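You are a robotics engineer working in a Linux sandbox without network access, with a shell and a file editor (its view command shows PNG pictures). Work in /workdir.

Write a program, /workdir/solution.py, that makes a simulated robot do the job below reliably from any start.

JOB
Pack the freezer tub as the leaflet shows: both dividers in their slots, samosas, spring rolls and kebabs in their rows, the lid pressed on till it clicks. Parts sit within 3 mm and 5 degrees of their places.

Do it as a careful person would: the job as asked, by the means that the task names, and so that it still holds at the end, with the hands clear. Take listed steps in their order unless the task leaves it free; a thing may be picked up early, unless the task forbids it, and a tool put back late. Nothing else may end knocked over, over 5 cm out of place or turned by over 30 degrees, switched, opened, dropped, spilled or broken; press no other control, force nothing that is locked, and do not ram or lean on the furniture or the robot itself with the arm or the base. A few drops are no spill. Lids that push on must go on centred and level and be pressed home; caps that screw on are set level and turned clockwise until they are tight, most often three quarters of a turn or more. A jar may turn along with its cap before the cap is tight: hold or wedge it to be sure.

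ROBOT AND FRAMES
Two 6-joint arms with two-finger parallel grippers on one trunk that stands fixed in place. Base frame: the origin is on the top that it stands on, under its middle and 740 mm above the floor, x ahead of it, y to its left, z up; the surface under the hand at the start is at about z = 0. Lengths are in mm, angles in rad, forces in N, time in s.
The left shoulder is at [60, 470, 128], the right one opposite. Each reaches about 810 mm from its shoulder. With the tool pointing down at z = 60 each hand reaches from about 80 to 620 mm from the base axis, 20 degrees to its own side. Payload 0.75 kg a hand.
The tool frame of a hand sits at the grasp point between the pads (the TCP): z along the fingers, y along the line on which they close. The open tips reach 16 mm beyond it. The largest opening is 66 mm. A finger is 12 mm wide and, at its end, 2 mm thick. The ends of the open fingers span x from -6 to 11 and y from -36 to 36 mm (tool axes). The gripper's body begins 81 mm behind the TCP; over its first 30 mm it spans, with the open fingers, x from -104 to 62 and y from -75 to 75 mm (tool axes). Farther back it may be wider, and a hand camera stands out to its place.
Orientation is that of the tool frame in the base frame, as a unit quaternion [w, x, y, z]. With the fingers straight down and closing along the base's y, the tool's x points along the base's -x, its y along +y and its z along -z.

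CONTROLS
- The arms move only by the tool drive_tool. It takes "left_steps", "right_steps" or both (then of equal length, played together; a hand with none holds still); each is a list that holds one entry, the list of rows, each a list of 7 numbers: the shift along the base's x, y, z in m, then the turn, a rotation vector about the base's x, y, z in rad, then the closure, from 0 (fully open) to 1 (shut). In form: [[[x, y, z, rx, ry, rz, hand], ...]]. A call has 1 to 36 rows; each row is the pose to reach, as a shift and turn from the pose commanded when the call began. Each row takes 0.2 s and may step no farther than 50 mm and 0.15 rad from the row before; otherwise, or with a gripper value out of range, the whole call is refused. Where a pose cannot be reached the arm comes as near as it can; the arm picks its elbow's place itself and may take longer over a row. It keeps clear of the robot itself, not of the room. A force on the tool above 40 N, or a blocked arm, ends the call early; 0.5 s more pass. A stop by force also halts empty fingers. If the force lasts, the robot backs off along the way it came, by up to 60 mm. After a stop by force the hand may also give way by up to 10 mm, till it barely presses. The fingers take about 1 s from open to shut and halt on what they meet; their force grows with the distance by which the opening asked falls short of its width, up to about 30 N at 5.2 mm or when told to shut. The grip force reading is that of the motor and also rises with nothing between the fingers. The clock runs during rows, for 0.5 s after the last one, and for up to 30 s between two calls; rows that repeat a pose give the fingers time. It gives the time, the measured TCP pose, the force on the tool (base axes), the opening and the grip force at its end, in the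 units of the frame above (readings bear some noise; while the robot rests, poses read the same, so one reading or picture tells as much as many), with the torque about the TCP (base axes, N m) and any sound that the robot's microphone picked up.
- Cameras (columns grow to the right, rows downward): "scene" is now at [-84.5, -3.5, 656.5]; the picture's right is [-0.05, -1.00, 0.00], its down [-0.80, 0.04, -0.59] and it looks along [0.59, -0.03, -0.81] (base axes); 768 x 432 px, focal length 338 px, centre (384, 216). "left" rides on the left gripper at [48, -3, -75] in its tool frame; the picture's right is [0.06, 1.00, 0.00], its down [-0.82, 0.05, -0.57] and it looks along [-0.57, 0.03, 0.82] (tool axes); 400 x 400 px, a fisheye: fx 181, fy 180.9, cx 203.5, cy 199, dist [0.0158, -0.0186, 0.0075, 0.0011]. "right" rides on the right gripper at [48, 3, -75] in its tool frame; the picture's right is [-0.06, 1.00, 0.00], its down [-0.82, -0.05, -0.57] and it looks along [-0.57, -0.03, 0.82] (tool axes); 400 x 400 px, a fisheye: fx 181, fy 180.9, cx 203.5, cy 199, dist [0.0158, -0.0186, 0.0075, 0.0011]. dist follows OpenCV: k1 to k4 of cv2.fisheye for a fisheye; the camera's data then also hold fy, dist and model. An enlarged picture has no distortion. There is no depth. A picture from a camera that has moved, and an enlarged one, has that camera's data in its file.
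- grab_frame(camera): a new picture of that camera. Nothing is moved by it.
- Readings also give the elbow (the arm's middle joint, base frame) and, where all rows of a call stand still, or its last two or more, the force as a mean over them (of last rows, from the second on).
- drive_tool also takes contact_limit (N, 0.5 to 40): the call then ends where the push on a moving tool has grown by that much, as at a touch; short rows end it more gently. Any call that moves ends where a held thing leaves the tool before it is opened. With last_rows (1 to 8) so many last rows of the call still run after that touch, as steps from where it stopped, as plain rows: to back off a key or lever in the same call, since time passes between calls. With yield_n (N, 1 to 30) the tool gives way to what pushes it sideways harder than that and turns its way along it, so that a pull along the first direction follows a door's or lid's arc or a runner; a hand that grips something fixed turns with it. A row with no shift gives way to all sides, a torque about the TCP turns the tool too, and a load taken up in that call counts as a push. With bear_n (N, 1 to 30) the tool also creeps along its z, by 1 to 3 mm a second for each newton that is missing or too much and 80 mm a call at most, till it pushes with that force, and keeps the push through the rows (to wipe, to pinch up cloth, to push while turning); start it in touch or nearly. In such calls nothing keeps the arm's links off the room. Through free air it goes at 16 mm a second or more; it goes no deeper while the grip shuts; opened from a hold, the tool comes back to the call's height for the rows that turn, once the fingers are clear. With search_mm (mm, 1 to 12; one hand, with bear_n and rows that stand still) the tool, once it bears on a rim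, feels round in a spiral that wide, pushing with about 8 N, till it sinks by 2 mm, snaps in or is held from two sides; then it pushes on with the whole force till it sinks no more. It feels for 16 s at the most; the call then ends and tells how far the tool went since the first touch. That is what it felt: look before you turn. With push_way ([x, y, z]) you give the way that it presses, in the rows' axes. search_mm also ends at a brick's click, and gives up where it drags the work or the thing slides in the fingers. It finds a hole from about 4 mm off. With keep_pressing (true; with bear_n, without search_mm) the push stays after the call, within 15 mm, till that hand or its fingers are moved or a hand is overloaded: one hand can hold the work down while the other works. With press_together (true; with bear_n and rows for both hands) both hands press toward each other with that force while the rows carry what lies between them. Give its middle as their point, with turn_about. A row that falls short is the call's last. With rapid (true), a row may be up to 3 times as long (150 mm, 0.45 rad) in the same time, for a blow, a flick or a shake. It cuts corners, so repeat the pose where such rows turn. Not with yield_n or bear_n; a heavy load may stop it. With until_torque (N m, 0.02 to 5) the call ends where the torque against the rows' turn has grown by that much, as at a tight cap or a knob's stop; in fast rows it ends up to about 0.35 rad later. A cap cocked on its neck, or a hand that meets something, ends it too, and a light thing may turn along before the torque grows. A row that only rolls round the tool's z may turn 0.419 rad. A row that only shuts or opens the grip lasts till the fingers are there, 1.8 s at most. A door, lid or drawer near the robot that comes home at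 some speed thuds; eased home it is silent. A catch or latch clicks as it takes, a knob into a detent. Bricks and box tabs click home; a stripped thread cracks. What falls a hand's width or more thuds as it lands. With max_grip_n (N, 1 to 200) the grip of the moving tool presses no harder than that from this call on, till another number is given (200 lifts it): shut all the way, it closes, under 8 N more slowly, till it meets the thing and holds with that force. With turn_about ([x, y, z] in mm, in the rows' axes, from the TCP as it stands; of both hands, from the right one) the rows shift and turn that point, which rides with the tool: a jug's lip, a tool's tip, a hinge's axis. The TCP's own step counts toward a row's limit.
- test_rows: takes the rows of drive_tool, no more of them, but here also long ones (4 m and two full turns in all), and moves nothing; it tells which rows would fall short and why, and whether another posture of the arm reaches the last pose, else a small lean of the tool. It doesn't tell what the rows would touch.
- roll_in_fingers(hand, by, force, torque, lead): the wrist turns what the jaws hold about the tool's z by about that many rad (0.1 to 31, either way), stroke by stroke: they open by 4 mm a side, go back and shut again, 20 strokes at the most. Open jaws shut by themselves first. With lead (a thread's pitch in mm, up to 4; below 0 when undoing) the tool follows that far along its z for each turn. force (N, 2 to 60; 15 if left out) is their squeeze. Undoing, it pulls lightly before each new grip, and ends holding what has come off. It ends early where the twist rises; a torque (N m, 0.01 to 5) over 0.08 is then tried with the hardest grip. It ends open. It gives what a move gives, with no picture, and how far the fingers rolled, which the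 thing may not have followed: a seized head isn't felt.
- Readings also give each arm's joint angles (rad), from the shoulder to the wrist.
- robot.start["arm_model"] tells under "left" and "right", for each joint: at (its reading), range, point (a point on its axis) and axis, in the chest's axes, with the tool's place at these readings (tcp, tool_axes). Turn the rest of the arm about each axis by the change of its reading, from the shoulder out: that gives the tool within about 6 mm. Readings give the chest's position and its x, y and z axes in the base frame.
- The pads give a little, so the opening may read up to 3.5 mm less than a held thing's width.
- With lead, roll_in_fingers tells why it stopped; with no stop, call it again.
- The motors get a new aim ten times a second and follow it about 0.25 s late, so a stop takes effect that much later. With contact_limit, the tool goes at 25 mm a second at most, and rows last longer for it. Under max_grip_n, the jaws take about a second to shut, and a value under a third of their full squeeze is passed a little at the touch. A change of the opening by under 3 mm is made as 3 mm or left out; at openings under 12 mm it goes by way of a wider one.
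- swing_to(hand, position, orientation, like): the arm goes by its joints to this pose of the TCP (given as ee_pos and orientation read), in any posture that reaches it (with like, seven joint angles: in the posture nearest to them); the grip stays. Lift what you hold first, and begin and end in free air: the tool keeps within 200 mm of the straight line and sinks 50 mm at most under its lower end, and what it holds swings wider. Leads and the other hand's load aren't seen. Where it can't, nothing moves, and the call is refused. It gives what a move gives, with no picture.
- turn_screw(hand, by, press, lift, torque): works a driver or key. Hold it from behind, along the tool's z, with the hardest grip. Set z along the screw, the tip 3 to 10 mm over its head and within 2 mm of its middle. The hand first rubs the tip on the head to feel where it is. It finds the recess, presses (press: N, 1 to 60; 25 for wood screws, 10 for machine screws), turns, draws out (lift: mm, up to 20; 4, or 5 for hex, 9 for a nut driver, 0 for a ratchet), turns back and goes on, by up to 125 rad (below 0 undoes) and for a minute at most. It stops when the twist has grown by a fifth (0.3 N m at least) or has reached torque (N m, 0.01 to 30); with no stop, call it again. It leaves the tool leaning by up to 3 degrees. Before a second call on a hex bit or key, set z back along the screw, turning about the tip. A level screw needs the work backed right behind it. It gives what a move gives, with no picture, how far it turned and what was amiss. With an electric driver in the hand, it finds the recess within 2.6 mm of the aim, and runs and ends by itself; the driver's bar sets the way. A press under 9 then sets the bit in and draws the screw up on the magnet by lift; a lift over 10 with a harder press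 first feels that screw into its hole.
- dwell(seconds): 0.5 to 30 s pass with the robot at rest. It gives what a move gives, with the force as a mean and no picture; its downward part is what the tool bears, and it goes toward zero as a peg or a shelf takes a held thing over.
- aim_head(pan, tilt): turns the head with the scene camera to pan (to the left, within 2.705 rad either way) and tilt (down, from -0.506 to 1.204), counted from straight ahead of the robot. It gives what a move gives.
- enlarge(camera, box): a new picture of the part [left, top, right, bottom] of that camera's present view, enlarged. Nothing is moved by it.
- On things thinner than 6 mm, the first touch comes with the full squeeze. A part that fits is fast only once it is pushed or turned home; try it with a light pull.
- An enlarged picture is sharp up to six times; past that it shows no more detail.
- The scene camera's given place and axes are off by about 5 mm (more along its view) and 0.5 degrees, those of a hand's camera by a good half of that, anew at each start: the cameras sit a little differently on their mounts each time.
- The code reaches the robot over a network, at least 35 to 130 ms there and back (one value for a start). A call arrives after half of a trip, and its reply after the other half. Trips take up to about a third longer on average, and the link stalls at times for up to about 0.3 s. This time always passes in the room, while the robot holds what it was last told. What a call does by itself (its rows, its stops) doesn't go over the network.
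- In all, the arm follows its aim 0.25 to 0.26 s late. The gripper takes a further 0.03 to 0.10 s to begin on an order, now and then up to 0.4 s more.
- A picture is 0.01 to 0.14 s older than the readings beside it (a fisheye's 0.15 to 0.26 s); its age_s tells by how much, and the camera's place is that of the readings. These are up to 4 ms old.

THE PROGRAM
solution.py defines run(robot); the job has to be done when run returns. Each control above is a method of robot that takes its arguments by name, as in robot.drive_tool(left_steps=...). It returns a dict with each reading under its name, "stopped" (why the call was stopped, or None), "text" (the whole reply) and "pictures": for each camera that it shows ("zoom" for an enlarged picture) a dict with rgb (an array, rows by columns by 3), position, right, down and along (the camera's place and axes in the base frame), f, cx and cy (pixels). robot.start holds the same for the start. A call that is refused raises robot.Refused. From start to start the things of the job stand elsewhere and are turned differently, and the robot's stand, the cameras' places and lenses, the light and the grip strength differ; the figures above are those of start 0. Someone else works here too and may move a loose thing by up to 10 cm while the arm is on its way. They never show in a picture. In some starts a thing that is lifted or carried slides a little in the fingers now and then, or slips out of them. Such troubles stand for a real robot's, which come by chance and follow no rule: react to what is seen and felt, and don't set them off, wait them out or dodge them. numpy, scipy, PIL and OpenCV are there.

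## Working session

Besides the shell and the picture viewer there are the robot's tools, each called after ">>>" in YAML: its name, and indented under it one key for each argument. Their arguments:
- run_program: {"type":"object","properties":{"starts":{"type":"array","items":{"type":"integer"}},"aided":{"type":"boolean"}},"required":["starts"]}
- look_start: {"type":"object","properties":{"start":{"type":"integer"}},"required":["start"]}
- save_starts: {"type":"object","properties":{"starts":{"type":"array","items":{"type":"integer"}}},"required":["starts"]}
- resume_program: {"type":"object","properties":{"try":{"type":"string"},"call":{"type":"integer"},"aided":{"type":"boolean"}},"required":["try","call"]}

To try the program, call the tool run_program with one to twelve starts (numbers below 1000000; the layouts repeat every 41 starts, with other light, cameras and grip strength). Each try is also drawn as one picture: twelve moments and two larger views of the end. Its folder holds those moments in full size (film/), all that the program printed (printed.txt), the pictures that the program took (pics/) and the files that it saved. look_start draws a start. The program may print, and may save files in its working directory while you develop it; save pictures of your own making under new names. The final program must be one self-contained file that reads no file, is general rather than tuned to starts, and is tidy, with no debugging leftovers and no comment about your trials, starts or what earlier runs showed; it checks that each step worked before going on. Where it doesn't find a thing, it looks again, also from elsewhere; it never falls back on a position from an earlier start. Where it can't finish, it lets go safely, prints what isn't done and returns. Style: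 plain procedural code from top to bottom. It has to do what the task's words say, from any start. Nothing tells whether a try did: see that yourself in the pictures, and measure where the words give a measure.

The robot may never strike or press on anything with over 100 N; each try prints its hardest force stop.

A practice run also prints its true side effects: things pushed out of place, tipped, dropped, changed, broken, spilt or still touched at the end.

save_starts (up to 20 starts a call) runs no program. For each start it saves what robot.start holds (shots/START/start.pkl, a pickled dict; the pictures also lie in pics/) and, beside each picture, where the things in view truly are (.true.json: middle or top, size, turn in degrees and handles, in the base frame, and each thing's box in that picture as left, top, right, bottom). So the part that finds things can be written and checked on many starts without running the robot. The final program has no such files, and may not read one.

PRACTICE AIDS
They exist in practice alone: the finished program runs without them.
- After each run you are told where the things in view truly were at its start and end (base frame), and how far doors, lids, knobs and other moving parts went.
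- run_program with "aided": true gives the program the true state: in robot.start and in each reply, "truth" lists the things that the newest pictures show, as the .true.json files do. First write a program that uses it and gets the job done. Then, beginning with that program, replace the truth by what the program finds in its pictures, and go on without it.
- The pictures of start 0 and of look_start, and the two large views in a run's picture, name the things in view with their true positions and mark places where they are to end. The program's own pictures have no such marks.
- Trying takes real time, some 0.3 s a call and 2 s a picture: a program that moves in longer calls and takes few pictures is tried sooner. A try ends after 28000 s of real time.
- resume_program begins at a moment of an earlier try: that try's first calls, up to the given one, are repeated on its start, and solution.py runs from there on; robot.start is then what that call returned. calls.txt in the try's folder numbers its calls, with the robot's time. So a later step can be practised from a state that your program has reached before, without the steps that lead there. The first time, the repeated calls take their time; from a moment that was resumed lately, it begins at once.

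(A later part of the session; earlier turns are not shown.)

```bash
cd /workdir && ls && wc -l src/*.py && cat src/a_geom.py src/b_vision.py
```

```text
__pycache__
an.py
base0.py
build.sh
cmp.py
dev.py
ed.py
mont.py
nt.sh
pics
runs
shots
solution.py
src
start0
t1.py
t10.py
t11.py
t12.py
t13.py
t14.py
t15.py
t16.py
t17.py
t18.py
t19.py
t2.py
t20.py
t21.py
t22.py
t23.py
t24.py
t25.py
t26.py
t27.py
t28.py
t29.py
t3.py
t30.py
t31.py
t32.py
t33.py
t34.py
t35.py
t36.py
t37.py
t38.py
t39.py
t4.py
t5.py
t6.py
t7.py
t8.py
t9.py
tap.py
tmp
x1.py
x2.py
x3.py
x4.py
x5.py
x6.py
x7.py
x8.py
x9.py
xa.py
  139 src/a_geom.py
  244 src/b_vision.py
  113 src/c_things.py
   61 src/collect.py
   69 src/d_arm.py
  174 src/e_motion.py
  107 src/f_setup.py
  165 src/g_world.py
  142 src/h_plan.py
  283 src/i_act.py
   98 src/j_run.py
 1595 total
"""Pack the freezer tub: two dividers, three rows of food, then the lid.

Poses are 4 x 4 matrices in the base frame, in mm. The arms' readings are too coarse for the job, so
the cameras and the arms are first calibrated on the tub, and each part is then measured by fitting its
outline to the pictures: before the grasp, in the hand and at its place.
"""
import itertools

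import cv2
import numpy as np
from scipy.optimize import least_squares
from scipy.spatial import ConvexHull, cKDTree
from scipy.spatial.transform import Rotation

inv = np.linalg.inv
norm = np.linalg.norm
rad = np.radians
UP = np.array([0.0, 0.0, 1.0])


# ---------------------------------------------------------------- poses

def pose(turn=np.eye(3), place=(0, 0, 0)):
    T = np.eye(4)
    T[:3, :3], T[:3, 3] = turn, place
    return T


def spin(vector):
    return Rotation.from_rotvec(vector).as_matrix()


def flat_pose(x, y, z, yaw=0.0):
    return pose(spin(UP * yaw), (x, y, z))


def small_pose(step):
    return pose(spin(step[3:6]), step[:3])


def nudged(T, step):
    """T shifted along the base's axes and turned about its own origin."""
    return pose(spin(step[3:6]) @ T[:3, :3], T[:3, 3] + step[:3])


def raised(T, height):
    return pose(T[:3, :3], T[:3, 3] + UP * height)


def backed(tool, distance):
    return tool @ flat_pose(0, 0, -distance)


def difference(A, B):
    """The step that nudges B to A."""
    return np.r_[A[:3, 3] - B[:3, 3], Rotation.from_matrix(A[:3, :3] @ B[:3, :3].T).as_rotvec()]


def apply(T, points):
    return np.asarray(points, float) @ T[:3, :3].T + T[:3, 3]


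def yaw_of(T):
    return np.arctan2(T[1, 0] - T[0, 1], T[0, 0] + T[1, 1])


def tilt_of(T):
    return np.arccos(min(1.0, abs(T[2, 2])))


def unit(vectors):
    return vectors / (norm(vectors, axis=-1, keepdims=True) + 1e-12)


def wrap(angle, period=2 * np.pi):
    return (angle + period / 2) % period - period / 2


def pointing_down(yaw=0.0, lean=(0.0, 0.0)):
    """Tool axes with the fingers down, turned by yaw and then leant about the base's x and y."""
    return spin([lean[0], lean[1], 0]) @ spin(UP * yaw) @ np.diag([-1.0, 1.0, -1.0])


# ---------------------------------------------------------------- the arms' geometry

SIDE = {"left": 1, "right": -1}
SHOULDER = {"left": np.array([60.0, 470.0, 128.0]), "right": np.array([60.0, -470.0, 128.0])}
UPPER_ARM, FOREARM, HAND = np.array([60.0, 0.0, 300.0]), 300.0, 199.7
JOINT_LOW = np.array([-3.05, -1.81, 0.04, -3.05, -1.83, -3.05])
JOINT_HIGH = np.array([3.05, 1.22, 3.10, 3.05, 2.19, 3.05])


def about_y(angle):
    c, s = np.cos(angle), np.sin(angle)
    return np.array([[c, 0, s], [0, 1, 0], [-s, 0, c]])


def about_z(angle):
    c, s = np.cos(angle), np.sin(angle)
    return np.array([[c, -s, 0], [s, c, 0], [0, 0, 1]])


def chain(arm, q):
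    """The tool's pose at these joint angles, and a point and the direction of each joint's axis."""
    waist = about_z(q[0])
    upper = waist @ about_y(q[1])
    fore = upper @ about_y(q[2])
    rolled = fore @ about_z(q[3])
    tool = rolled @ about_y(q[4]) @ about_z(q[5])
    elbow = SHOULDER[arm] + upper @ UPPER_ARM
    wrist = elbow + fore[:, 2] * FOREARM
    points = np.array([SHOULDER[arm], SHOULDER[arm], elbow, wrist, wrist, wrist])
    axes = np.array([UP, waist[:, 1], waist[:, 1], fore[:, 2], rolled[:, 1], tool[:, 2]])
    return pose(tool, wrist + tool[:, 2] * HAND), points, axes


def forward(arm, q):
    return chain(arm, q)[0]


def jacobian(arm, q):
    T, points, axes = chain(arm, q)
    return np.c_[np.cross(axes, T[:3, 3] - points), axes].T


def backward(arm, T):
    """Joint angles for a tool pose, with the elbow up; NaN where it is out of reach."""
    wrist = T[:3, 3] - T[:3, 2] * HAND - SHOULDER[arm]
    span, upper = norm(wrist), norm(UPPER_ARM)
    if not 100 < span < upper + FOREARM - 1:
        return np.full(6, np.nan)
    waist = np.arctan2(wrist[1], wrist[0])
    slope = np.arctan2(np.hypot(wrist[0], wrist[1]), wrist[2])
    rise = np.arccos((upper ** 2 + span ** 2 - FOREARM ** 2) / (2 * upper * span))
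    drop = np.arccos((FOREARM ** 2 + span ** 2 - upper ** 2) / (2 * FOREARM * span))
    shoulder = slope - rise - np.arctan2(UPPER_ARM[0], UPPER_ARM[2])
    rest = (about_z(waist) @ about_y(slope + drop)).T @ T[:3, :3]
    return np.array([waist, shoulder, slope + drop - shoulder, np.arctan2(rest[1, 2], rest[0, 2]),
                     np.arccos(np.clip(rest[2, 2], -1, 1)), np.arctan2(rest[2, 1], -rest[2, 0])])


# ---------------------------------------------------------------- pictures

WOOD = np.array([0.21, 0.33])


def project(picture, points):
    """Pixels of points that are given in the camera's frame."""
    flat, depth = points[..., :2], points[..., 2:]
    if picture.get("model") == "fisheye":
        radius = norm(flat, axis=-1, keepdims=True) + 1e-9
        angle = np.arctan2(radius, depth)
        flat = flat / radius * angle * np.polyval([*picture["dist"][::-1], 1], angle ** 2)
    else:
        flat = flat / np.maximum(depth, 1e-3)
    return flat * [picture["f"], picture.get("fy", picture["f"])] + [picture["cx"], picture["cy"]]


def pixels_of(picture, points):
    return project(picture, apply(inv(picture["eye"]), points))


def in_view(picture, pixels, rim=3):
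    height, width = picture["rgb"].shape[:2]
    inside = (pixels > rim).all(-1) & (pixels < [width - rim, height - rim]).all(-1)
    if picture.get("model") == "fisheye":
        inside &= norm(pixels - [picture["cx"], picture["cy"]], axis=-1) < 0.485 * width - rim
    return inside


def sample(image, pixels):
    return cv2.remap(image, pixels.astype(np.float32), None, cv2.INTER_LINEAR, borderMode=cv2.BORDER_REPLICATE)


def colours(rgb, blur):
    """Redness, yellowness and brightness on a log scale: the first two hardly change in a shadow."""
    log = np.log(cv2.GaussianBlur(rgb.astype(np.float32), (0, 0), blur) + 4)
    return log[..., 0] - log[..., 1], log[..., 1] - log[..., 2], log[..., 1]


def colour_cast(rgb):
    """The colour that this camera gives the wooden table."""
    red, yellow, light = colours(rgb, 1.5)
    hues = np.c_[red.ravel(), yellow.ravel()][(light.ravel() > 4.2) & (rgb.max(2).ravel() < 250)]
    wood = WOOD
    for width in (0.2, 0.12, 0.08):
        close = hues[norm(hues - wood, axis=1) < width]
        wood = np.median(close, 0) if len(close) else wood
    return wood


def ramp(values, zero, one):
    return np.clip((values - zero) / (one - zero), 0, 1)


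def cue(picture, name):
    """An image that is high on the named material and low around it."""
    if name not in picture:
        red, yellow, light = colours(picture["rgb"], 0.7 if name in ("bright", "dark") else 1.0)
        red, yellow = red - picture["cast"][0], yellow - picture["cast"][1]
        warm = ramp(red + yellow, -0.35, -0.08) * ramp(light, 2.9, 3.4)
        if name == "pastry":
            image = warm * ramp(yellow - 2 * red, 0.01, 0.11) * ramp(yellow, 0.75, 0.55)
        elif name == "meat":
            image = warm * ramp(red - 0.25 * yellow, 0.02, 0.11) * ramp(yellow, -0.25, -0.1)
            size = int(2.5 * picture["f"] / picture["range"]) * 2 + 1
            image = cv2.morphologyEx(image.astype(np.float32), cv2.MORPH_CLOSE,
                                     cv2.getStructuringElement(cv2.MORPH_ELLIPSE, (size, size)))
        elif name == "teal":
            image = ramp(yellow - red, -0.03, 0.3) * ramp(red, -0.18, -0.28)
        elif name == "mat":
            image = ramp(red + yellow, -0.15, -0.55)
        else:
            image = np.exp(light) / cv2.GaussianBlur(np.exp(light), (0, 0), 10) * (2.5 if name == "bright" else -2.5)
        picture[name] = image.astype(np.float32)
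    return picture[name]


def top_view(picture, name, height, corner, size, scale):
    """The cue as it would lie on a level plane; rows run along x and columns along y, from corner on."""
    rows, columns = np.mgrid[:size[0], :size[1]]
    points = np.dstack([corner[0] + rows * scale, corner[1] + columns * scale, np.full(size, height)])
    pixels = pixels_of(picture, points)
    return np.where(in_view(picture, pixels, 0), sample(cue(picture, name), pixels), np.float32(np.nan))


# ---------------------------------------------------------------- outlines and fitting them

def box_points(x, y, z):
    return np.array(list(itertools.product(x, y, z)), float)


def block(points):
    """A convex body as its planes: a point lies inside where all of them give less than zero."""
    return np.unique(ConvexHull(points).equations.round(5), axis=0)


def box(x, y, z):
    return np.c_[np.vstack([-np.eye(3), np.eye(3)]), [x[0], y[0], z[0], -x[1], -y[1], -z[1]]]


def surface(points, step=2.0):
    """Points spread evenly over a convex body."""
    spots = []
    for corners in points[ConvexHull(points).simplices]:
        count = int(norm(corners - np.roll(corners, 1, 0), axis=1).max() / step * 1.5) + 1
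        first, second = np.triu_indices(count + 1)
        spots.append(np.c_[first, second - first, count - second] / count @ corners)
    spots = np.vstack(spots)
    return spots[np.unique((spots / step).round(), axis=0, return_index=True)[1]]


def moved_blocks(T, blocks):
    back = inv(T)
    return [planes @ back for planes in blocks]


def hidden(origin, points, blocks, margin):
    """Which points a block hides from the origin."""
    covered = np.zeros(len(points), bool)
    for planes in blocks:
        start = planes[:, :3] @ origin + planes[:, 3] - margin
        slope = (points - origin) @ planes[:, :3].T + 1e-9
        cut = -start / slope
        covered |= np.where(slope < 0, cut, 0).max(1).clip(0) < np.where(slope > 0, cut, 1).min(1).clip(None, 1)
    return covered


def line(start, end, step):
    """Points along an edge, each with the edge's direction. Seen from above, the thing lies on its left."""
    start, end = np.array(start, float), np.array(end, float)
    shares = np.linspace(0, 1, max(2, int(norm(end - start) / step) + 1))[:, None]
    return np.c_[start + shares * (end - start), np.tile(unit(end - start), (len(shares), 1))]


def rectangle(half_x, half_y, z, corner, step):
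    turns = np.array([[1, 0, 0], [0, 1, 0], [-1, 0, 0], [0, -1, 0], [1, 0, 0]])
    half = np.array([half_x, half_y, 0])
    return np.vstack([line(out * half - along * (half - corner) + UP * z, out * half + along * (half - corner) + UP * z, step)
                      for out, along in zip(turns, turns[1:])])


def silhouette(points, M, count=60, least=0):
    """Points and directions along the outline of a convex body that lies at M in the camera's frame."""
    seen = apply(M, points)
    way = unit(unit(seen).mean(0))
    if (seen @ way).min() < 1:
        way = -M[:3, 2]
    across = unit(np.cross(way, [0.6, 0.8, 0]))
    flat = seen @ np.c_[np.cross(way, across), across] / np.maximum(seen @ way, 1)[:, None]
    ring = cv2.convexHull((flat * 1000).astype(np.float32), returnPoints=False).ravel()
    ring = np.r_[ring, ring[0]]
    length = np.r_[0, np.cumsum(norm(np.diff(flat[ring], axis=0), axis=1))]
    marks = (np.arange(count) + 0.5) / count * length[-1]
    marks = np.r_[marks, (length[:-1] + np.outer((np.arange(least) + 1) / (least + 1), np.diff(length))).ravel()]
    side = np.searchsorted(length, marks) - 1
    along = points[ring[side + 1]] - points[ring[side]]
    share = (marks - length[side]) / (length[side + 1] - length[side] + 1e-12)
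    return np.c_[points[ring[side]] + share[:, None] * along, unit(along)]


def find_edges(picture, name, edges, M, reach):
    """For the edge points in sight: where the cue drops most within reach (mm) of them, and by how much."""
    points = apply(M, edges[:, :3])
    at = project(picture, points)
    keep = in_view(picture, at) & (points[:, 2] > 0)
    keep[keep] = ~hidden(picture["eye"][:3, 3], apply(picture["eye"], points[keep]), picture["blocks"], 1.0 + reach / 3)
    edges, points, at = edges[keep], points[keep], at[keep]
    if not len(edges):
        return np.zeros((0, 9))
    out = unit(project(picture, points + 0.1 * edges[:, 3:] @ M[:3, :3].T) - at) @ [[0, 1], [-1, 0]]
    scale = picture["f"] / norm(points, axis=1)
    width = np.maximum(reach * scale, 2.0)
    steps = np.linspace(-1, 1, 41)
    spots = at[:, None] + (width[:, None] * steps)[..., None] * out[:, None]
    gap = (np.maximum(1.2, width / 8)[:, None] * out)[:, None]
    drop = sample(cue(picture, name), spots - gap) - sample(cue(picture, name), spots + gap)
    best = (drop * (1 - 0.3 * steps ** 2)).argmax(1)
    rows = np.arange(len(best))
    strength = drop[rows, best] * (np.abs(steps[best]) < 1) * in_view(picture, spots[rows, best], 0)
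    return np.c_[edges[:, :3], spots[rows, best], out, np.maximum(0.5, 0.3 * scale), strength]


def align(views, placed, x, reaches):
    """Refine the unknowns x, each about 1 at most, so that outlines lie on the edges in pictures.

    A view is a picture and an outline; placed(x) gives each outline's pose in its camera's frame.
    Returns the unknowns and the share of the outlines that was found.
    """
    for reach in reaches:
        found = [np.vstack([find_edges(picture, name, edges, M, reach) for name, edges in outline(M)])
                 for (picture, outline), M in zip(views, placed(x))]

        def misses(values):
            return np.concatenate([((project(picture, apply(M, f[:, :3])) - f[:, 3:5]) * f[:, 5:7]).sum(1) / f[:, 7]
                                   for (picture, _), M, f in zip(views, placed(values), found)])

        trust = ramp(np.vstack(found)[:, 8], 0.08, 0.3)
        start, miss = x, misses(x)
        slopes = np.array([misses(x + 1e-3 * step) - miss for step in np.eye(len(x))]).T / 1e-3
        spread = max(1.0, reach / 1.5)
        for width in (3, 2, 1.5, 1.5):
            left = (miss + slopes @ (x - start)) / spread
            weights = 0.3 * trust / (1 + (left / width) ** 2) / spread ** 2
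            x = np.linalg.solve(slopes.T @ (slopes * weights[:, None]) + np.eye(len(x)),
                                slopes.T @ (weights * (slopes @ start - miss)))
    good = (trust > 0.5) & (np.abs(misses(x)) < 3)
    return x, good.sum() / max(len(good), 20)


def locate(pictures, outline, T, spread, reaches):
    """A thing's pose, from a guess T that is off by about spread (shifts and turns, base axes)."""
    eyes = [inv(picture["eye"]) for picture in pictures]
    x, share = align([(picture, outline) for picture in pictures],
                     lambda x: [eye @ nudged(T, x * spread) for eye in eyes], np.zeros(6), reaches)
    return nudged(T, x * spread), share


def candidates(picture, name, points, height, yaws, count, hollow=False):
    """The likeliest level poses of a body at this height: where its outline has the cue inside and not around it."""
    scale, corner, size = 2.5, np.array([40.0, -800.0]), (250, 640)
    level = height + points[:, 2].mean()
    view = top_view(picture, name, level, corner, size, scale)
    middle = corner + scale * np.argwhere(np.isfinite(view)).mean(0)
    view = np.nan_to_num(view, nan=np.nanpercentile(view, 30))
    eye, scores, gap = picture["eye"][:3, 3], [], 1 + int(np.ptp(points[:, :2], axis=0).min() / 100)
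    for yaw in yaws:
        rays = apply(flat_pose(*middle, height, yaw), points) - eye
        shadow = ((eye + rays * (level - eye[2]) / rays[:, 2:])[:, :2] - middle) / scale
        half = np.abs(shadow).max(0).astype(int) + 2 * gap + 4
        inside = np.zeros(2 * half + 1, np.float32)
        ring = cv2.convexHull(((shadow + half)[:, ::-1] * 8).round().astype(np.int32))
        cv2.fillConvexPoly(inside, ring, 1, shift=3)
        if hollow:
            inside -= cv2.erode(inside, np.ones((7, 7)))
        around = cv2.dilate(inside, np.ones((4 * gap + 5,) * 2)) - cv2.dilate(inside, np.ones((2 * gap + 1,) * 2))
        scores.append(cv2.filter2D(view, -1, inside / inside.sum() - around / around.sum(), borderType=cv2.BORDER_REPLICATE))
    best, turn, poses = np.max(scores, 0), np.argmax(scores, 0), []
    while len(poses) < count and (best.max() > 0.3 or not poses):
        row, column = np.unravel_index(best.argmax(), size)
        poses.append(flat_pose(*corner + scale * np.array([row, column]), height, yaws[turn[row, column]]))
        cv2.circle(best, (int(column), int(row)), 9, -1, -1)
    return poses
```

```bash
cd /workdir && cat src/c_things.py src/d_arm.py src/e_motion.py
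```

```text
# ---------------------------------------------------------------- the parts
# The tub's frame has its origin under its middle, x toward the far wall and y toward the samosas.
# A food's and a divider's frame has its origin in the middle of it; the lid's lies under its middle.

MAT_X, MAT_Y, MAT_TOP = 170.0, 430.0, 12.0
TUB_X, TUB_Y, TUB_TOP, TUB_WALL, TUB_FLOOR = 113.2, 135.2, 42.0, 2.8, 4.0
SLOTS = (49.0, -56.0)
RIBS = [(x, 61, 121) for x in (-36, 36)] + [(x, *y) for x in (-54, 0, 54) for y in ((-43.5, 36.5), (-123, -67))]
LID_X, LID_Y, SKIRT = 117.3, 139.3, 11.8
LEAFLET_WIDTH, LEAFLET_LEAN, LEAFLET_FOOT = 420.0, 0.423, 208.0


def rounded(outline, height, power, inset):
    """A convex body with this outline at half its height, which draws in toward the top and the bottom."""
    angles = np.linspace(-np.pi / 2, np.pi / 2, 9)
    bend = lambda values: np.sign(values) * np.abs(values) ** (2 / power)
    return np.vstack([np.c_[outline * (1 - np.array(inset) * (1 - bend(np.cos(angle)))),
                            np.full(len(outline), height / 2 * bend(np.sin(angle)))] for angle in angles])


def rounded_polygon(corners, radius):
    angles = np.arange(24) * np.pi / 12
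    ways = np.c_[np.cos(angles + 0.13), np.sin(angles + 0.13)]
    return np.array(corners)[(ways @ np.array(corners).T).argmax(1)] + radius * ways


def slab(half_x, half_y, radius, layers):
    """A box with round corners, built of layers that are each given by their height and inset."""
    corners = list(itertools.product((radius - half_x, half_x - radius), (radius - half_y, half_y - radius)))
    return np.vstack([np.c_[rounded_polygon(corners, radius - inset), np.full(24, z)] for z, inset in layers])


MAT = slab(MAT_X, MAT_Y, 5, [(0, 4), (1.2, 1.4), (4, 0), (8, 0), (10.8, 1.2), (12, 4)])
TUB = slab(TUB_X, TUB_Y, 4, [(0, 3.9), (1.2, 1.2), (4, 0), (TUB_TOP, 0)])
TUB_RIM = rectangle(TUB_X, TUB_Y, TUB_TOP, 8, 4)
KNOB = slab(8, 34, 2.5, [(SKIRT, 0), (26.5, 0), (28.3, 0.7), (29, 2.4)])

SHAPES = {
    "divider": box_points((-109.5, 109.5), (-1.5, 1.5), (-18, 18)),
    "samosa": rounded(rounded_polygon([29.7 * about_z(k * 2 * np.pi / 3)[:2, 0] for k in range(3)], 3.95), 21, 1.75, 0.49),
    "spring roll": rounded(rounded_polygon(list(itertools.product((-33.8, 33.8), (-8.1, 8.1))), 5.35), 22.6, 2.45, (0.08, 0.88)),
    "kebab": rounded(rounded_polygon([(0, 0)], 20.65), 18, 2.75, 0.37),
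    "lid": box_points((-LID_X, LID_X), (-LID_Y, LID_Y), (0, SKIRT)),
}
SURFACES = {kind: surface(KNOB if kind == "lid" else points) for kind, points in SHAPES.items()}
MATERIAL = {"divider": "teal", "samosa": "pastry", "spring roll": "pastry", "kebab": "meat", "lid": "teal"}
SYMMETRY = {"divider": 2, "samosa": 3, "spring roll": 2, "kebab": 24, "lid": 2}
FOODS = ("samosa", "spring roll", "kebab")

PLACES = ([("divider", flat_pose(0, y, TUB_FLOOR + 18)) for y in SLOTS]
          + [("samosa", flat_pose(x + 0.3, 91, TUB_FLOOR + 10.5)) for x in (72, 0, -72)]
          + [("spring roll", flat_pose(x, -3.5, TUB_FLOOR + 11.5, np.pi / 2)) for x in (81, 27, -27, -81)]
          + [("kebab", flat_pose(x, -94.8, TUB_FLOOR + 9)) for x in (81, 27, -27, -81)]
          + [("lid", flat_pose(0, 0, TUB_TOP - 7.6))])

TUB_WALLS = ([box(sorted((side * TUB_X, side * (TUB_X - TUB_WALL))), (-TUB_Y, TUB_Y), (0, TUB_TOP)) for side in (1, -1)]
             + [box((-TUB_X, TUB_X), sorted((side * TUB_Y, side * (TUB_Y - TUB_WALL))), (0, TUB_TOP)) for side in (1, -1)])
TUB_FITTINGS = ([box((-TUB_X, TUB_X), (-TUB_Y, TUB_Y), (0, TUB_FLOOR))]
                + [box((x - 1.5, x + 1.5), y, (0, TUB_FLOOR + 4)) for x, *y in RIBS]
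                + [box(x, (y - 5, y + 5), (0, 38)) for x in ((-TUB_X, -103), (103, TUB_X)) for y in SLOTS])
RACK = [box((-84, 84), (-35, 35), (0, 20))] + [box((x - 9, x + 9), (y - 5, y + 5), (0, 33)) for x in (-67, 67) for y in (-20, 20)]
MAT_SLABS = [box((-MAT_X + inset, MAT_X - inset), (-MAT_Y + inset, MAT_Y - inset), (0, top)) for inset, top in ((0, 9.5), (1.5, MAT_TOP))]
LEAFLET = [box((0, 60), (-LEAFLET_WIDTH / 2, LEAFLET_WIDTH / 2), (0, 300))]
TABLE_AND_ROBOT = ([box((-1000, 1000), (-1500, 1500), (-50, 0)), box((-40, 50), (-45, 45), (0, 700))]
                   + [box((x - half, x + half), (y - half, y + half), (0, top))
                      for x, y, _ in SHOULDER.values() for half, top in ((90, 20), (55, 190))])
SOLIDS = {"divider": [box((-109.5, 109.5), (-1.5, 1.5), (-18, 18))],
          "lid": [box((-LID_X, LID_X), (-LID_Y, LID_Y), (0, SKIRT)), box((-8, 8), (-34, 34), (0, 29))]}


def outline_of(kind):
    counts = {"divider": (100, 5), "lid": (240, 0)}.get(kind, (60, 0))
    bodies = [(SHAPES[kind], *counts)] + [(KNOB, 40, 0)] * (kind == "lid")
    return lambda M: [(MATERIAL[kind], silhouette(points, M, count, least)) for points, count, least in bodies]


def mat_outline(M):
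    return [("mat", silhouette(MAT, M, 240))]


def tub_outline(M):
    return [("bright", silhouette(TUB, M, 240))]


def rim_outline(M):
    return [("bright", TUB_RIM)]


# ---------------------------------------------------------------- the hand, in its tool frame

TIP, TIP_MIDDLE = 15.8, 3.5
MOUNT = {name: pose(Rotation.from_matrix([[0.0585 * side, -0.8162, -0.5748], [0.9983, 0.0483 * side, 0.033 * side],
                                          [0.0009 * side, -0.5757, 0.8177]]).as_matrix(), (47.7, -2.3 * side, -75.6))
         for name, side in SIDE.items()}
PALM = block(box_points((-104, 20), (-75, 75), (-200, -66)))


def finger_points(opening, side, length=75.0):
    """One finger: a wedge that widens from its tip upward."""
    return np.vstack([box_points((-1.4 - 0.362 * h, 8.5 + 0.2 * h),
                                 side * (opening / 2 + np.array([0.1 * h, 1.6 + 0.44 * h])), (TIP - h,)) for h in (0, length)])


FINGER = block(finger_points(0, 1))
FINGER_EDGES = np.linspace(*finger_points(0, 1).reshape(2, 4, 3), 51).reshape(-1, 3)
BODY = np.vstack([rectangle(87, 75, z, 0, 8)[:, :3] - [17, 0, 0] for z in (-72, -110, -150)])
RAIL = np.vstack([rectangle(43, 75, z, 0, 8)[:, :3] + [7, 0, 0] for z in (-80, -110)])


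def hand_blocks(opening):
    return [PALM] + [block(finger_points(opening, side)) for side in (1, -1)]


# ---------------------------------------------------------------- what an arm's readings mean
# An arm is a dict. Its "errors" are the offsets of its joints, of the hand on the wrist and of its base.

ERROR_SPREAD = np.array([0.025] * 6 + [4, 4, 4, 0.02, 0.02, 0.02] + [6, 6, 2])


def true_pose(arm, q, errors=None):
    errors = arm["errors"] if errors is None else errors
    return pose(place=errors[12:]) @ forward(arm["name"], q + errors[:6]) @ small_pose(errors[6:12])


def joints_for(arm, T):
    errors = arm["errors"]
    return backward(arm["name"], pose(place=-errors[12:]) @ T @ inv(small_pose(errors[6:12]))) - errors[:6]


def fit_mount(arm, pictures):
    """Where the hand's camera sits, from pictures of the fingers at different openings."""
    spread = np.array([3, 3, 3, 0.004, 0.004, 0.004])
    nominal = MOUNT[arm["name"]]
    pictures = [dict(picture, eye=nominal, blocks=[]) for picture in pictures for side in (1, -1)]
    places = [pose(np.diag([1.0, side, 1.0]), (0, side * picture["opening"] / 2, 0))
              for picture, side in zip(pictures, itertools.cycle((1, -1)))]

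    def outline(M):
        edges = silhouette(finger_points(0, 1, 45), M)
        return [("dark", edges[edges[:, 2] > TIP - 38])]

    x, _ = align([(picture, outline) for picture in pictures], lambda x: [inv(nudged(nominal, x * spread)) @ T for T in places],
                 np.zeros(6), (8, 6, 4, 2, 1, 0.5))
    return nudged(nominal, x * spread)


def aimed(picture, marks):
    """The camera's pose, turned so that the landmarks' outlines lie best on the picture's edges."""
    turns = Rotation.from_rotvec(rad(list(itertools.product(np.arange(-8, 8.1, 1), repeat=3)))).as_matrix()
    score = np.zeros(len(turns))
    for outline, T in marks:
        M = inv(picture["eye"]) @ T
        (name, edges), = outline(M)
        edges = edges[~hidden(picture["eye"][:3, 3], apply(T, edges[:, :3]), picture["blocks"], 4)][::3]
        rays = unit(apply(M, edges[:, :3]))
        out = unit(np.cross(rays, edges[:, 3:] @ M[:3, :3].T))
        soft = cv2.GaussianBlur(cue(picture, name), (0, 0), 1.5)
        inner, outer = (project(picture, (rays + shift * out) @ turns) for shift in (-0.02, 0.02))
        score += ((sample(soft, inner) - sample(soft, outer)).clip(0, 0.8) * in_view(picture, outer)).sum(1)
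    return picture["eye"] @ pose(turns[score.argmax()])


def fit_errors(arm, pictures, marks):
    """The arm's errors, from pictures of landmarks taken at known joint angles, and the share of them found."""
    def eyes(x):
        return [true_pose(arm, picture["q"], x * ERROR_SPREAD) @ arm["mount"] for picture in pictures]

    def misses(x):
        return np.concatenate([x] + [difference(eye, seen) * [0.3, 0.3, 0.3, 100, 100, 100] for eye, seen in zip(eyes(x), sighted)])

    sighted, spread = [], np.array([8, 8, 8, 0.02, 0.02, 0.02])
    for picture in pictures:
        eye = aimed(picture, marks)
        x, _ = align([(picture, outline) for outline, _ in marks],
                     lambda x: [inv(nudged(eye, x * spread)) @ T for _, T in marks], np.zeros(6), (10, 8, 6, 4, 3))
        sighted.append(nudged(eye, x * spread))
    x = least_squares(misses, np.zeros(len(ERROR_SPREAD)), loss="soft_l1", max_nfev=30).x
    x, share = align([(picture, outline) for picture in pictures for outline, _ in marks],
                     lambda x: [inv(eye) @ T for eye in eyes(x) for _, T in marks], x, (6, 4, 3, 2, 1.5))
    return x * ERROR_SPREAD, share


# ---------------------------------------------------------------- moving an arm
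# The joints are soft and stick: one moves only while its command leads it by a certain angle.
# So each row carries that lead, and what is still missing after a move is learnt as a "trim".

FULL_OPENING = 66.0


def take_reading(arm, reply):
    name = arm["name"]
    w, x, y, z = reply[name + "_orientation"]
    read = pose(Rotation.from_quat([x, y, z, w]).as_matrix(), reply[name + "_ee_pos"])
    q = np.array(reply[name + "_joint angles"])[[0, 1, 3, 4, 5, 6]] * joint_signs(name)
    arm["q"] = q + np.linalg.lstsq(jacobian(name, q), difference(read, forward(name, q)), rcond=1e-5)[0]
    arm["tool"] = true_pose(arm, arm["q"])
    arm["opening"] = reply[name + "_gripper_width"]
    arm["force"] = np.array(reply[name + "_force"])


def joint_signs(name):
    return np.array([-SIDE[name], 1, 1, -SIDE[name], 1, -SIDE[name]])


def lead(q, ways):
    """How far the command must lie from joints that are to move these ways (1 or -1), or to rest (0)."""
    reach = (UPPER_ARM @ about_y(q[1])[0] + FOREARM * np.sin(q[1] + q[2])) / 500
    sag = np.array([0, -2.5 - 15 * reach, -8, 0, 0, 0])
    friction = np.array([2.4, 6 + 6 * reach, 7, 2, 2.8, 1.5])
    return (sag + ways * friction) / 1000


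def swing(robot, arm, T):
    """Go to a pose in free air, in the usual posture; the command is known exactly after it."""
    q = joints_for(arm, T)
    arm["command"] = forward(arm["name"], q + lead(q, 0))
    x, y, z, w = Rotation.from_matrix(arm["command"][:3, :3]).as_quat()
    like = np.insert(q * joint_signs(arm["name"]), 2, 0)
    reply = robot.swing_to(hand=arm["name"], position=arm["command"][:3, 3].tolist(), orientation=[w, x, y, z], like=like.tolist())
    take_reading(arm, reply)
    arm["stopped"] = reply["stopped"]


def send(robot, arm, commands, **options):
    """Play commanded poses as rows, in as many calls as it takes. False if the robot stopped or fell short."""
    rows = []
    for command in commands:
        last = rows[-1] if rows else arm["command"]
        step = difference(command, last)
        parts = int(max(norm(step[:3]) / 45, norm(step[3:]) / 0.14)) + 1
        rows += [nudged(last, step * (part + 1) / parts) for part in range(parts)]
    for first in range(0, len(rows), 20):
        batch = rows[first:first + 20]
        steps = [[*(difference(command, arm["command"]) * [1e-3, 1e-3, 1e-3, 1, 1, 1]).tolist(), float(arm["closure"])]
                 for command in batch]
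        reply = robot.drive_tool(**{arm["name"] + "_steps": [steps]}, **options)
        take_reading(arm, reply)
        arm["command"], arm["reply"] = batch[-1], reply
        arm["heard"] += reply.get("heard") or ""
        if reply["stopped"]:
            arm["command"], arm["stopped"] = forward(arm["name"], arm["q"]), reply["stopped"]
        if reply["stopped"] or "out of reach" in reply["text"]:
            note("   SHORT", [v for k, v in reply.items() if "reach" in k])  #D
            return False
    return True


def follow(robot, arm, path, **options):
    """Lead the joints through a list of angles, and let the command come to rest on the last."""
    if not np.isfinite(path).all():
        return False
    last, joints, aims = arm["q"], np.arange(6), []
    for q in path:
        ways = np.sign(q - last).astype(int) * (np.abs(q - last) > 3e-4)
        aims.append(q + lead(q, ways) + arm["trim"][ways, joints])
        last = q
    jog = np.array([0, 0.004, 0, 0, 0, 0]) * (ways[1] == 0)
    aims += [aims[-1] + jog, aims[-1] - jog, last + lead(last, 0)]
    done = send(robot, arm, [forward(arm["name"], aim) for aim in aims], **options)
    if done and not arm["stopped"] and np.abs(last - arm["q"]).max() < 0.015:
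        arm["trim"][ways, joints] += 0.5 * (last - arm["q"]).clip(-0.005, 0.005) * (ways != 0)
        arm["trim"] = arm["trim"].clip(-0.008, 0.008)
    return done


def straight(arm, T, step=12.0, start=None):
    """Joint angles along the straight line to T; the last steps are short."""
    start = arm["tool"] if start is None else start
    way = difference(T, start)
    count = int(max(norm(way[:3]) / step, norm(way[3:]) / 0.08)) + 1
    shares = np.r_[np.arange(1, count), count - 0.4, count] / count
    return [joints_for(arm, nudged(start, way * share)) for share in shares]


def within_reach(arm, T, span=575):
    """T, drawn toward the shoulder as far as the arm's length demands."""
    wrist = T[:3, 3] - T[:3, 2] * HAND - SHOULDER[arm["name"]] - arm["errors"][12:]
    allowed = np.sqrt(span ** 2 - wrist[2] ** 2) / norm(wrist[:2])
    return nudged(T, np.r_[wrist[:2] * min(0, allowed - 1), 0, 0, 0, 0])


def across(arm, start, end):
    """Joint angles along the straight line between two poses; the tool turns the way that its joints allow."""
    first, last = joints_for(arm, start), joints_for(arm, end)
    if not np.isfinite(last - first).all():
        return [last - first]
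    count = int(max(np.abs(last - first) / [0.08, 0.08, 0.1, 0.12, 0.12, 0.12])) + 2
    path = []
    for share in np.arange(1, count + 1) / count:
        T = true_pose(arm, first + share * (last - first))
        path.append(joints_for(arm, within_reach(arm, pose(T[:3, :3], (start + share * (end - start))[:3, 3]), 592)))
    return path


def travel(robot, arm, T, height=110):
    start, end = (within_reach(arm, raised(P, max(0, height - P[2, 3])), 592) for P in (arm["tool"], T))
    path = straight(arm, start, 25) + across(arm, start, end)
    return follow(robot, arm, path + (straight(arm, T, 20, end) if end[2, 3] > T[2, 3] else []))


def settle(robot, arm, T, close=0.5, level=1.0, tries=5):
    """Bring the tool to T: to within close (mm) sideways and level in height. The wrist makes the finest moves."""
    for _ in range(tries):
        miss = difference(T, arm["tool"])
        if norm(miss[:2]) < close and abs(miss[2]) < level and abs(miss[5]) < 0.005 and norm(miss[3:5]) < 0.015:
            return True
        slopes = jacobian(arm["name"], arm["q"] + arm["errors"][:6])
        step = np.r_[0, 0, 0, np.linalg.solve(slopes[[0, 1, 5], 3:], miss[[0, 1, 5]])]
        left = miss - slopes @ step
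        if abs(left[2]) > level or norm(left[3:5]) > 0.012:
            step = joints_for(arm, T) - arm["q"]
        if not follow(robot, arm, [arm["q"] + step * (np.abs(step) > 8e-4)]):
            break
    return norm(difference(T, arm["tool"])[:3]) < 2 * max(close, level)


def wriggle(robot, arm, tool, top, bottom, radius, turns):
    """Sink from one height above a pose to another, while the wrist leads the tool round in circles and twists it."""
    path = []
    for share in np.arange(1, 8 * turns + 1) / (8 * turns):
        q, angle = joints_for(arm, raised(tool, top + share * (bottom - top))), 2 * np.pi * turns * share
        circle = radius * min(1, turns * share) * np.array([np.cos(angle), np.sin(angle), 0.004 * np.sin(0.6 * angle)])
        path.append(q + np.r_[0, 0, 0, np.linalg.solve(jacobian(arm["name"], q)[[0, 1, 5], 3:], circle)])
    return follow(robot, arm, path + [joints_for(arm, raised(tool, bottom))])


def set_opening(robot, arm, opening, force=200, rows=1):
    arm["closure"] = 1 - opening / FULL_OPENING
    send(robot, arm, [arm["command"]] * rows, max_grip_n=force)


# ---------------------------------------------------------------- taking pictures

def hand_picture(robot, arm, box=None):
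    reply = robot.enlarge(camera=arm["name"], box=box) if box else robot.grab_frame(camera=arm["name"])
    return dict(next(iter(reply["pictures"].values())), eye=arm["tool"] @ arm["mount"], cast=arm["cast"], range=110,
                q=arm["q"], opening=arm["opening"], blocks=moved_blocks(arm["tool"], hand_blocks(arm["opening"])))


def box_around(picture, points, least=0):
    """The part of a camera's view that shows these points."""
    pixels = pixels_of(picture, points)
    middle, half = (pixels.max(0) + pixels.min(0)) / 2, np.maximum(np.ptp(pixels, axis=0), least) / 2
    size = np.array(picture["rgb"].shape[1::-1])
    return [int(value) for value in np.r_[(middle - half).clip(0, size - 30), (middle + half).clip(30, size)]]


def close_up(robot, arm, points):
    return hand_picture(robot, arm, box_around(dict(arm["lens"], eye=arm["tool"] @ arm["mount"]), points))


def scene_picture(robot, scene, points):
    zoom = robot.enlarge(camera="scene", box=box_around(scene, points))["pictures"]["zoom"]
    return dict(zoom, eye=scene["eye"], cast=scene["cast"], range=750, blocks=[])
```

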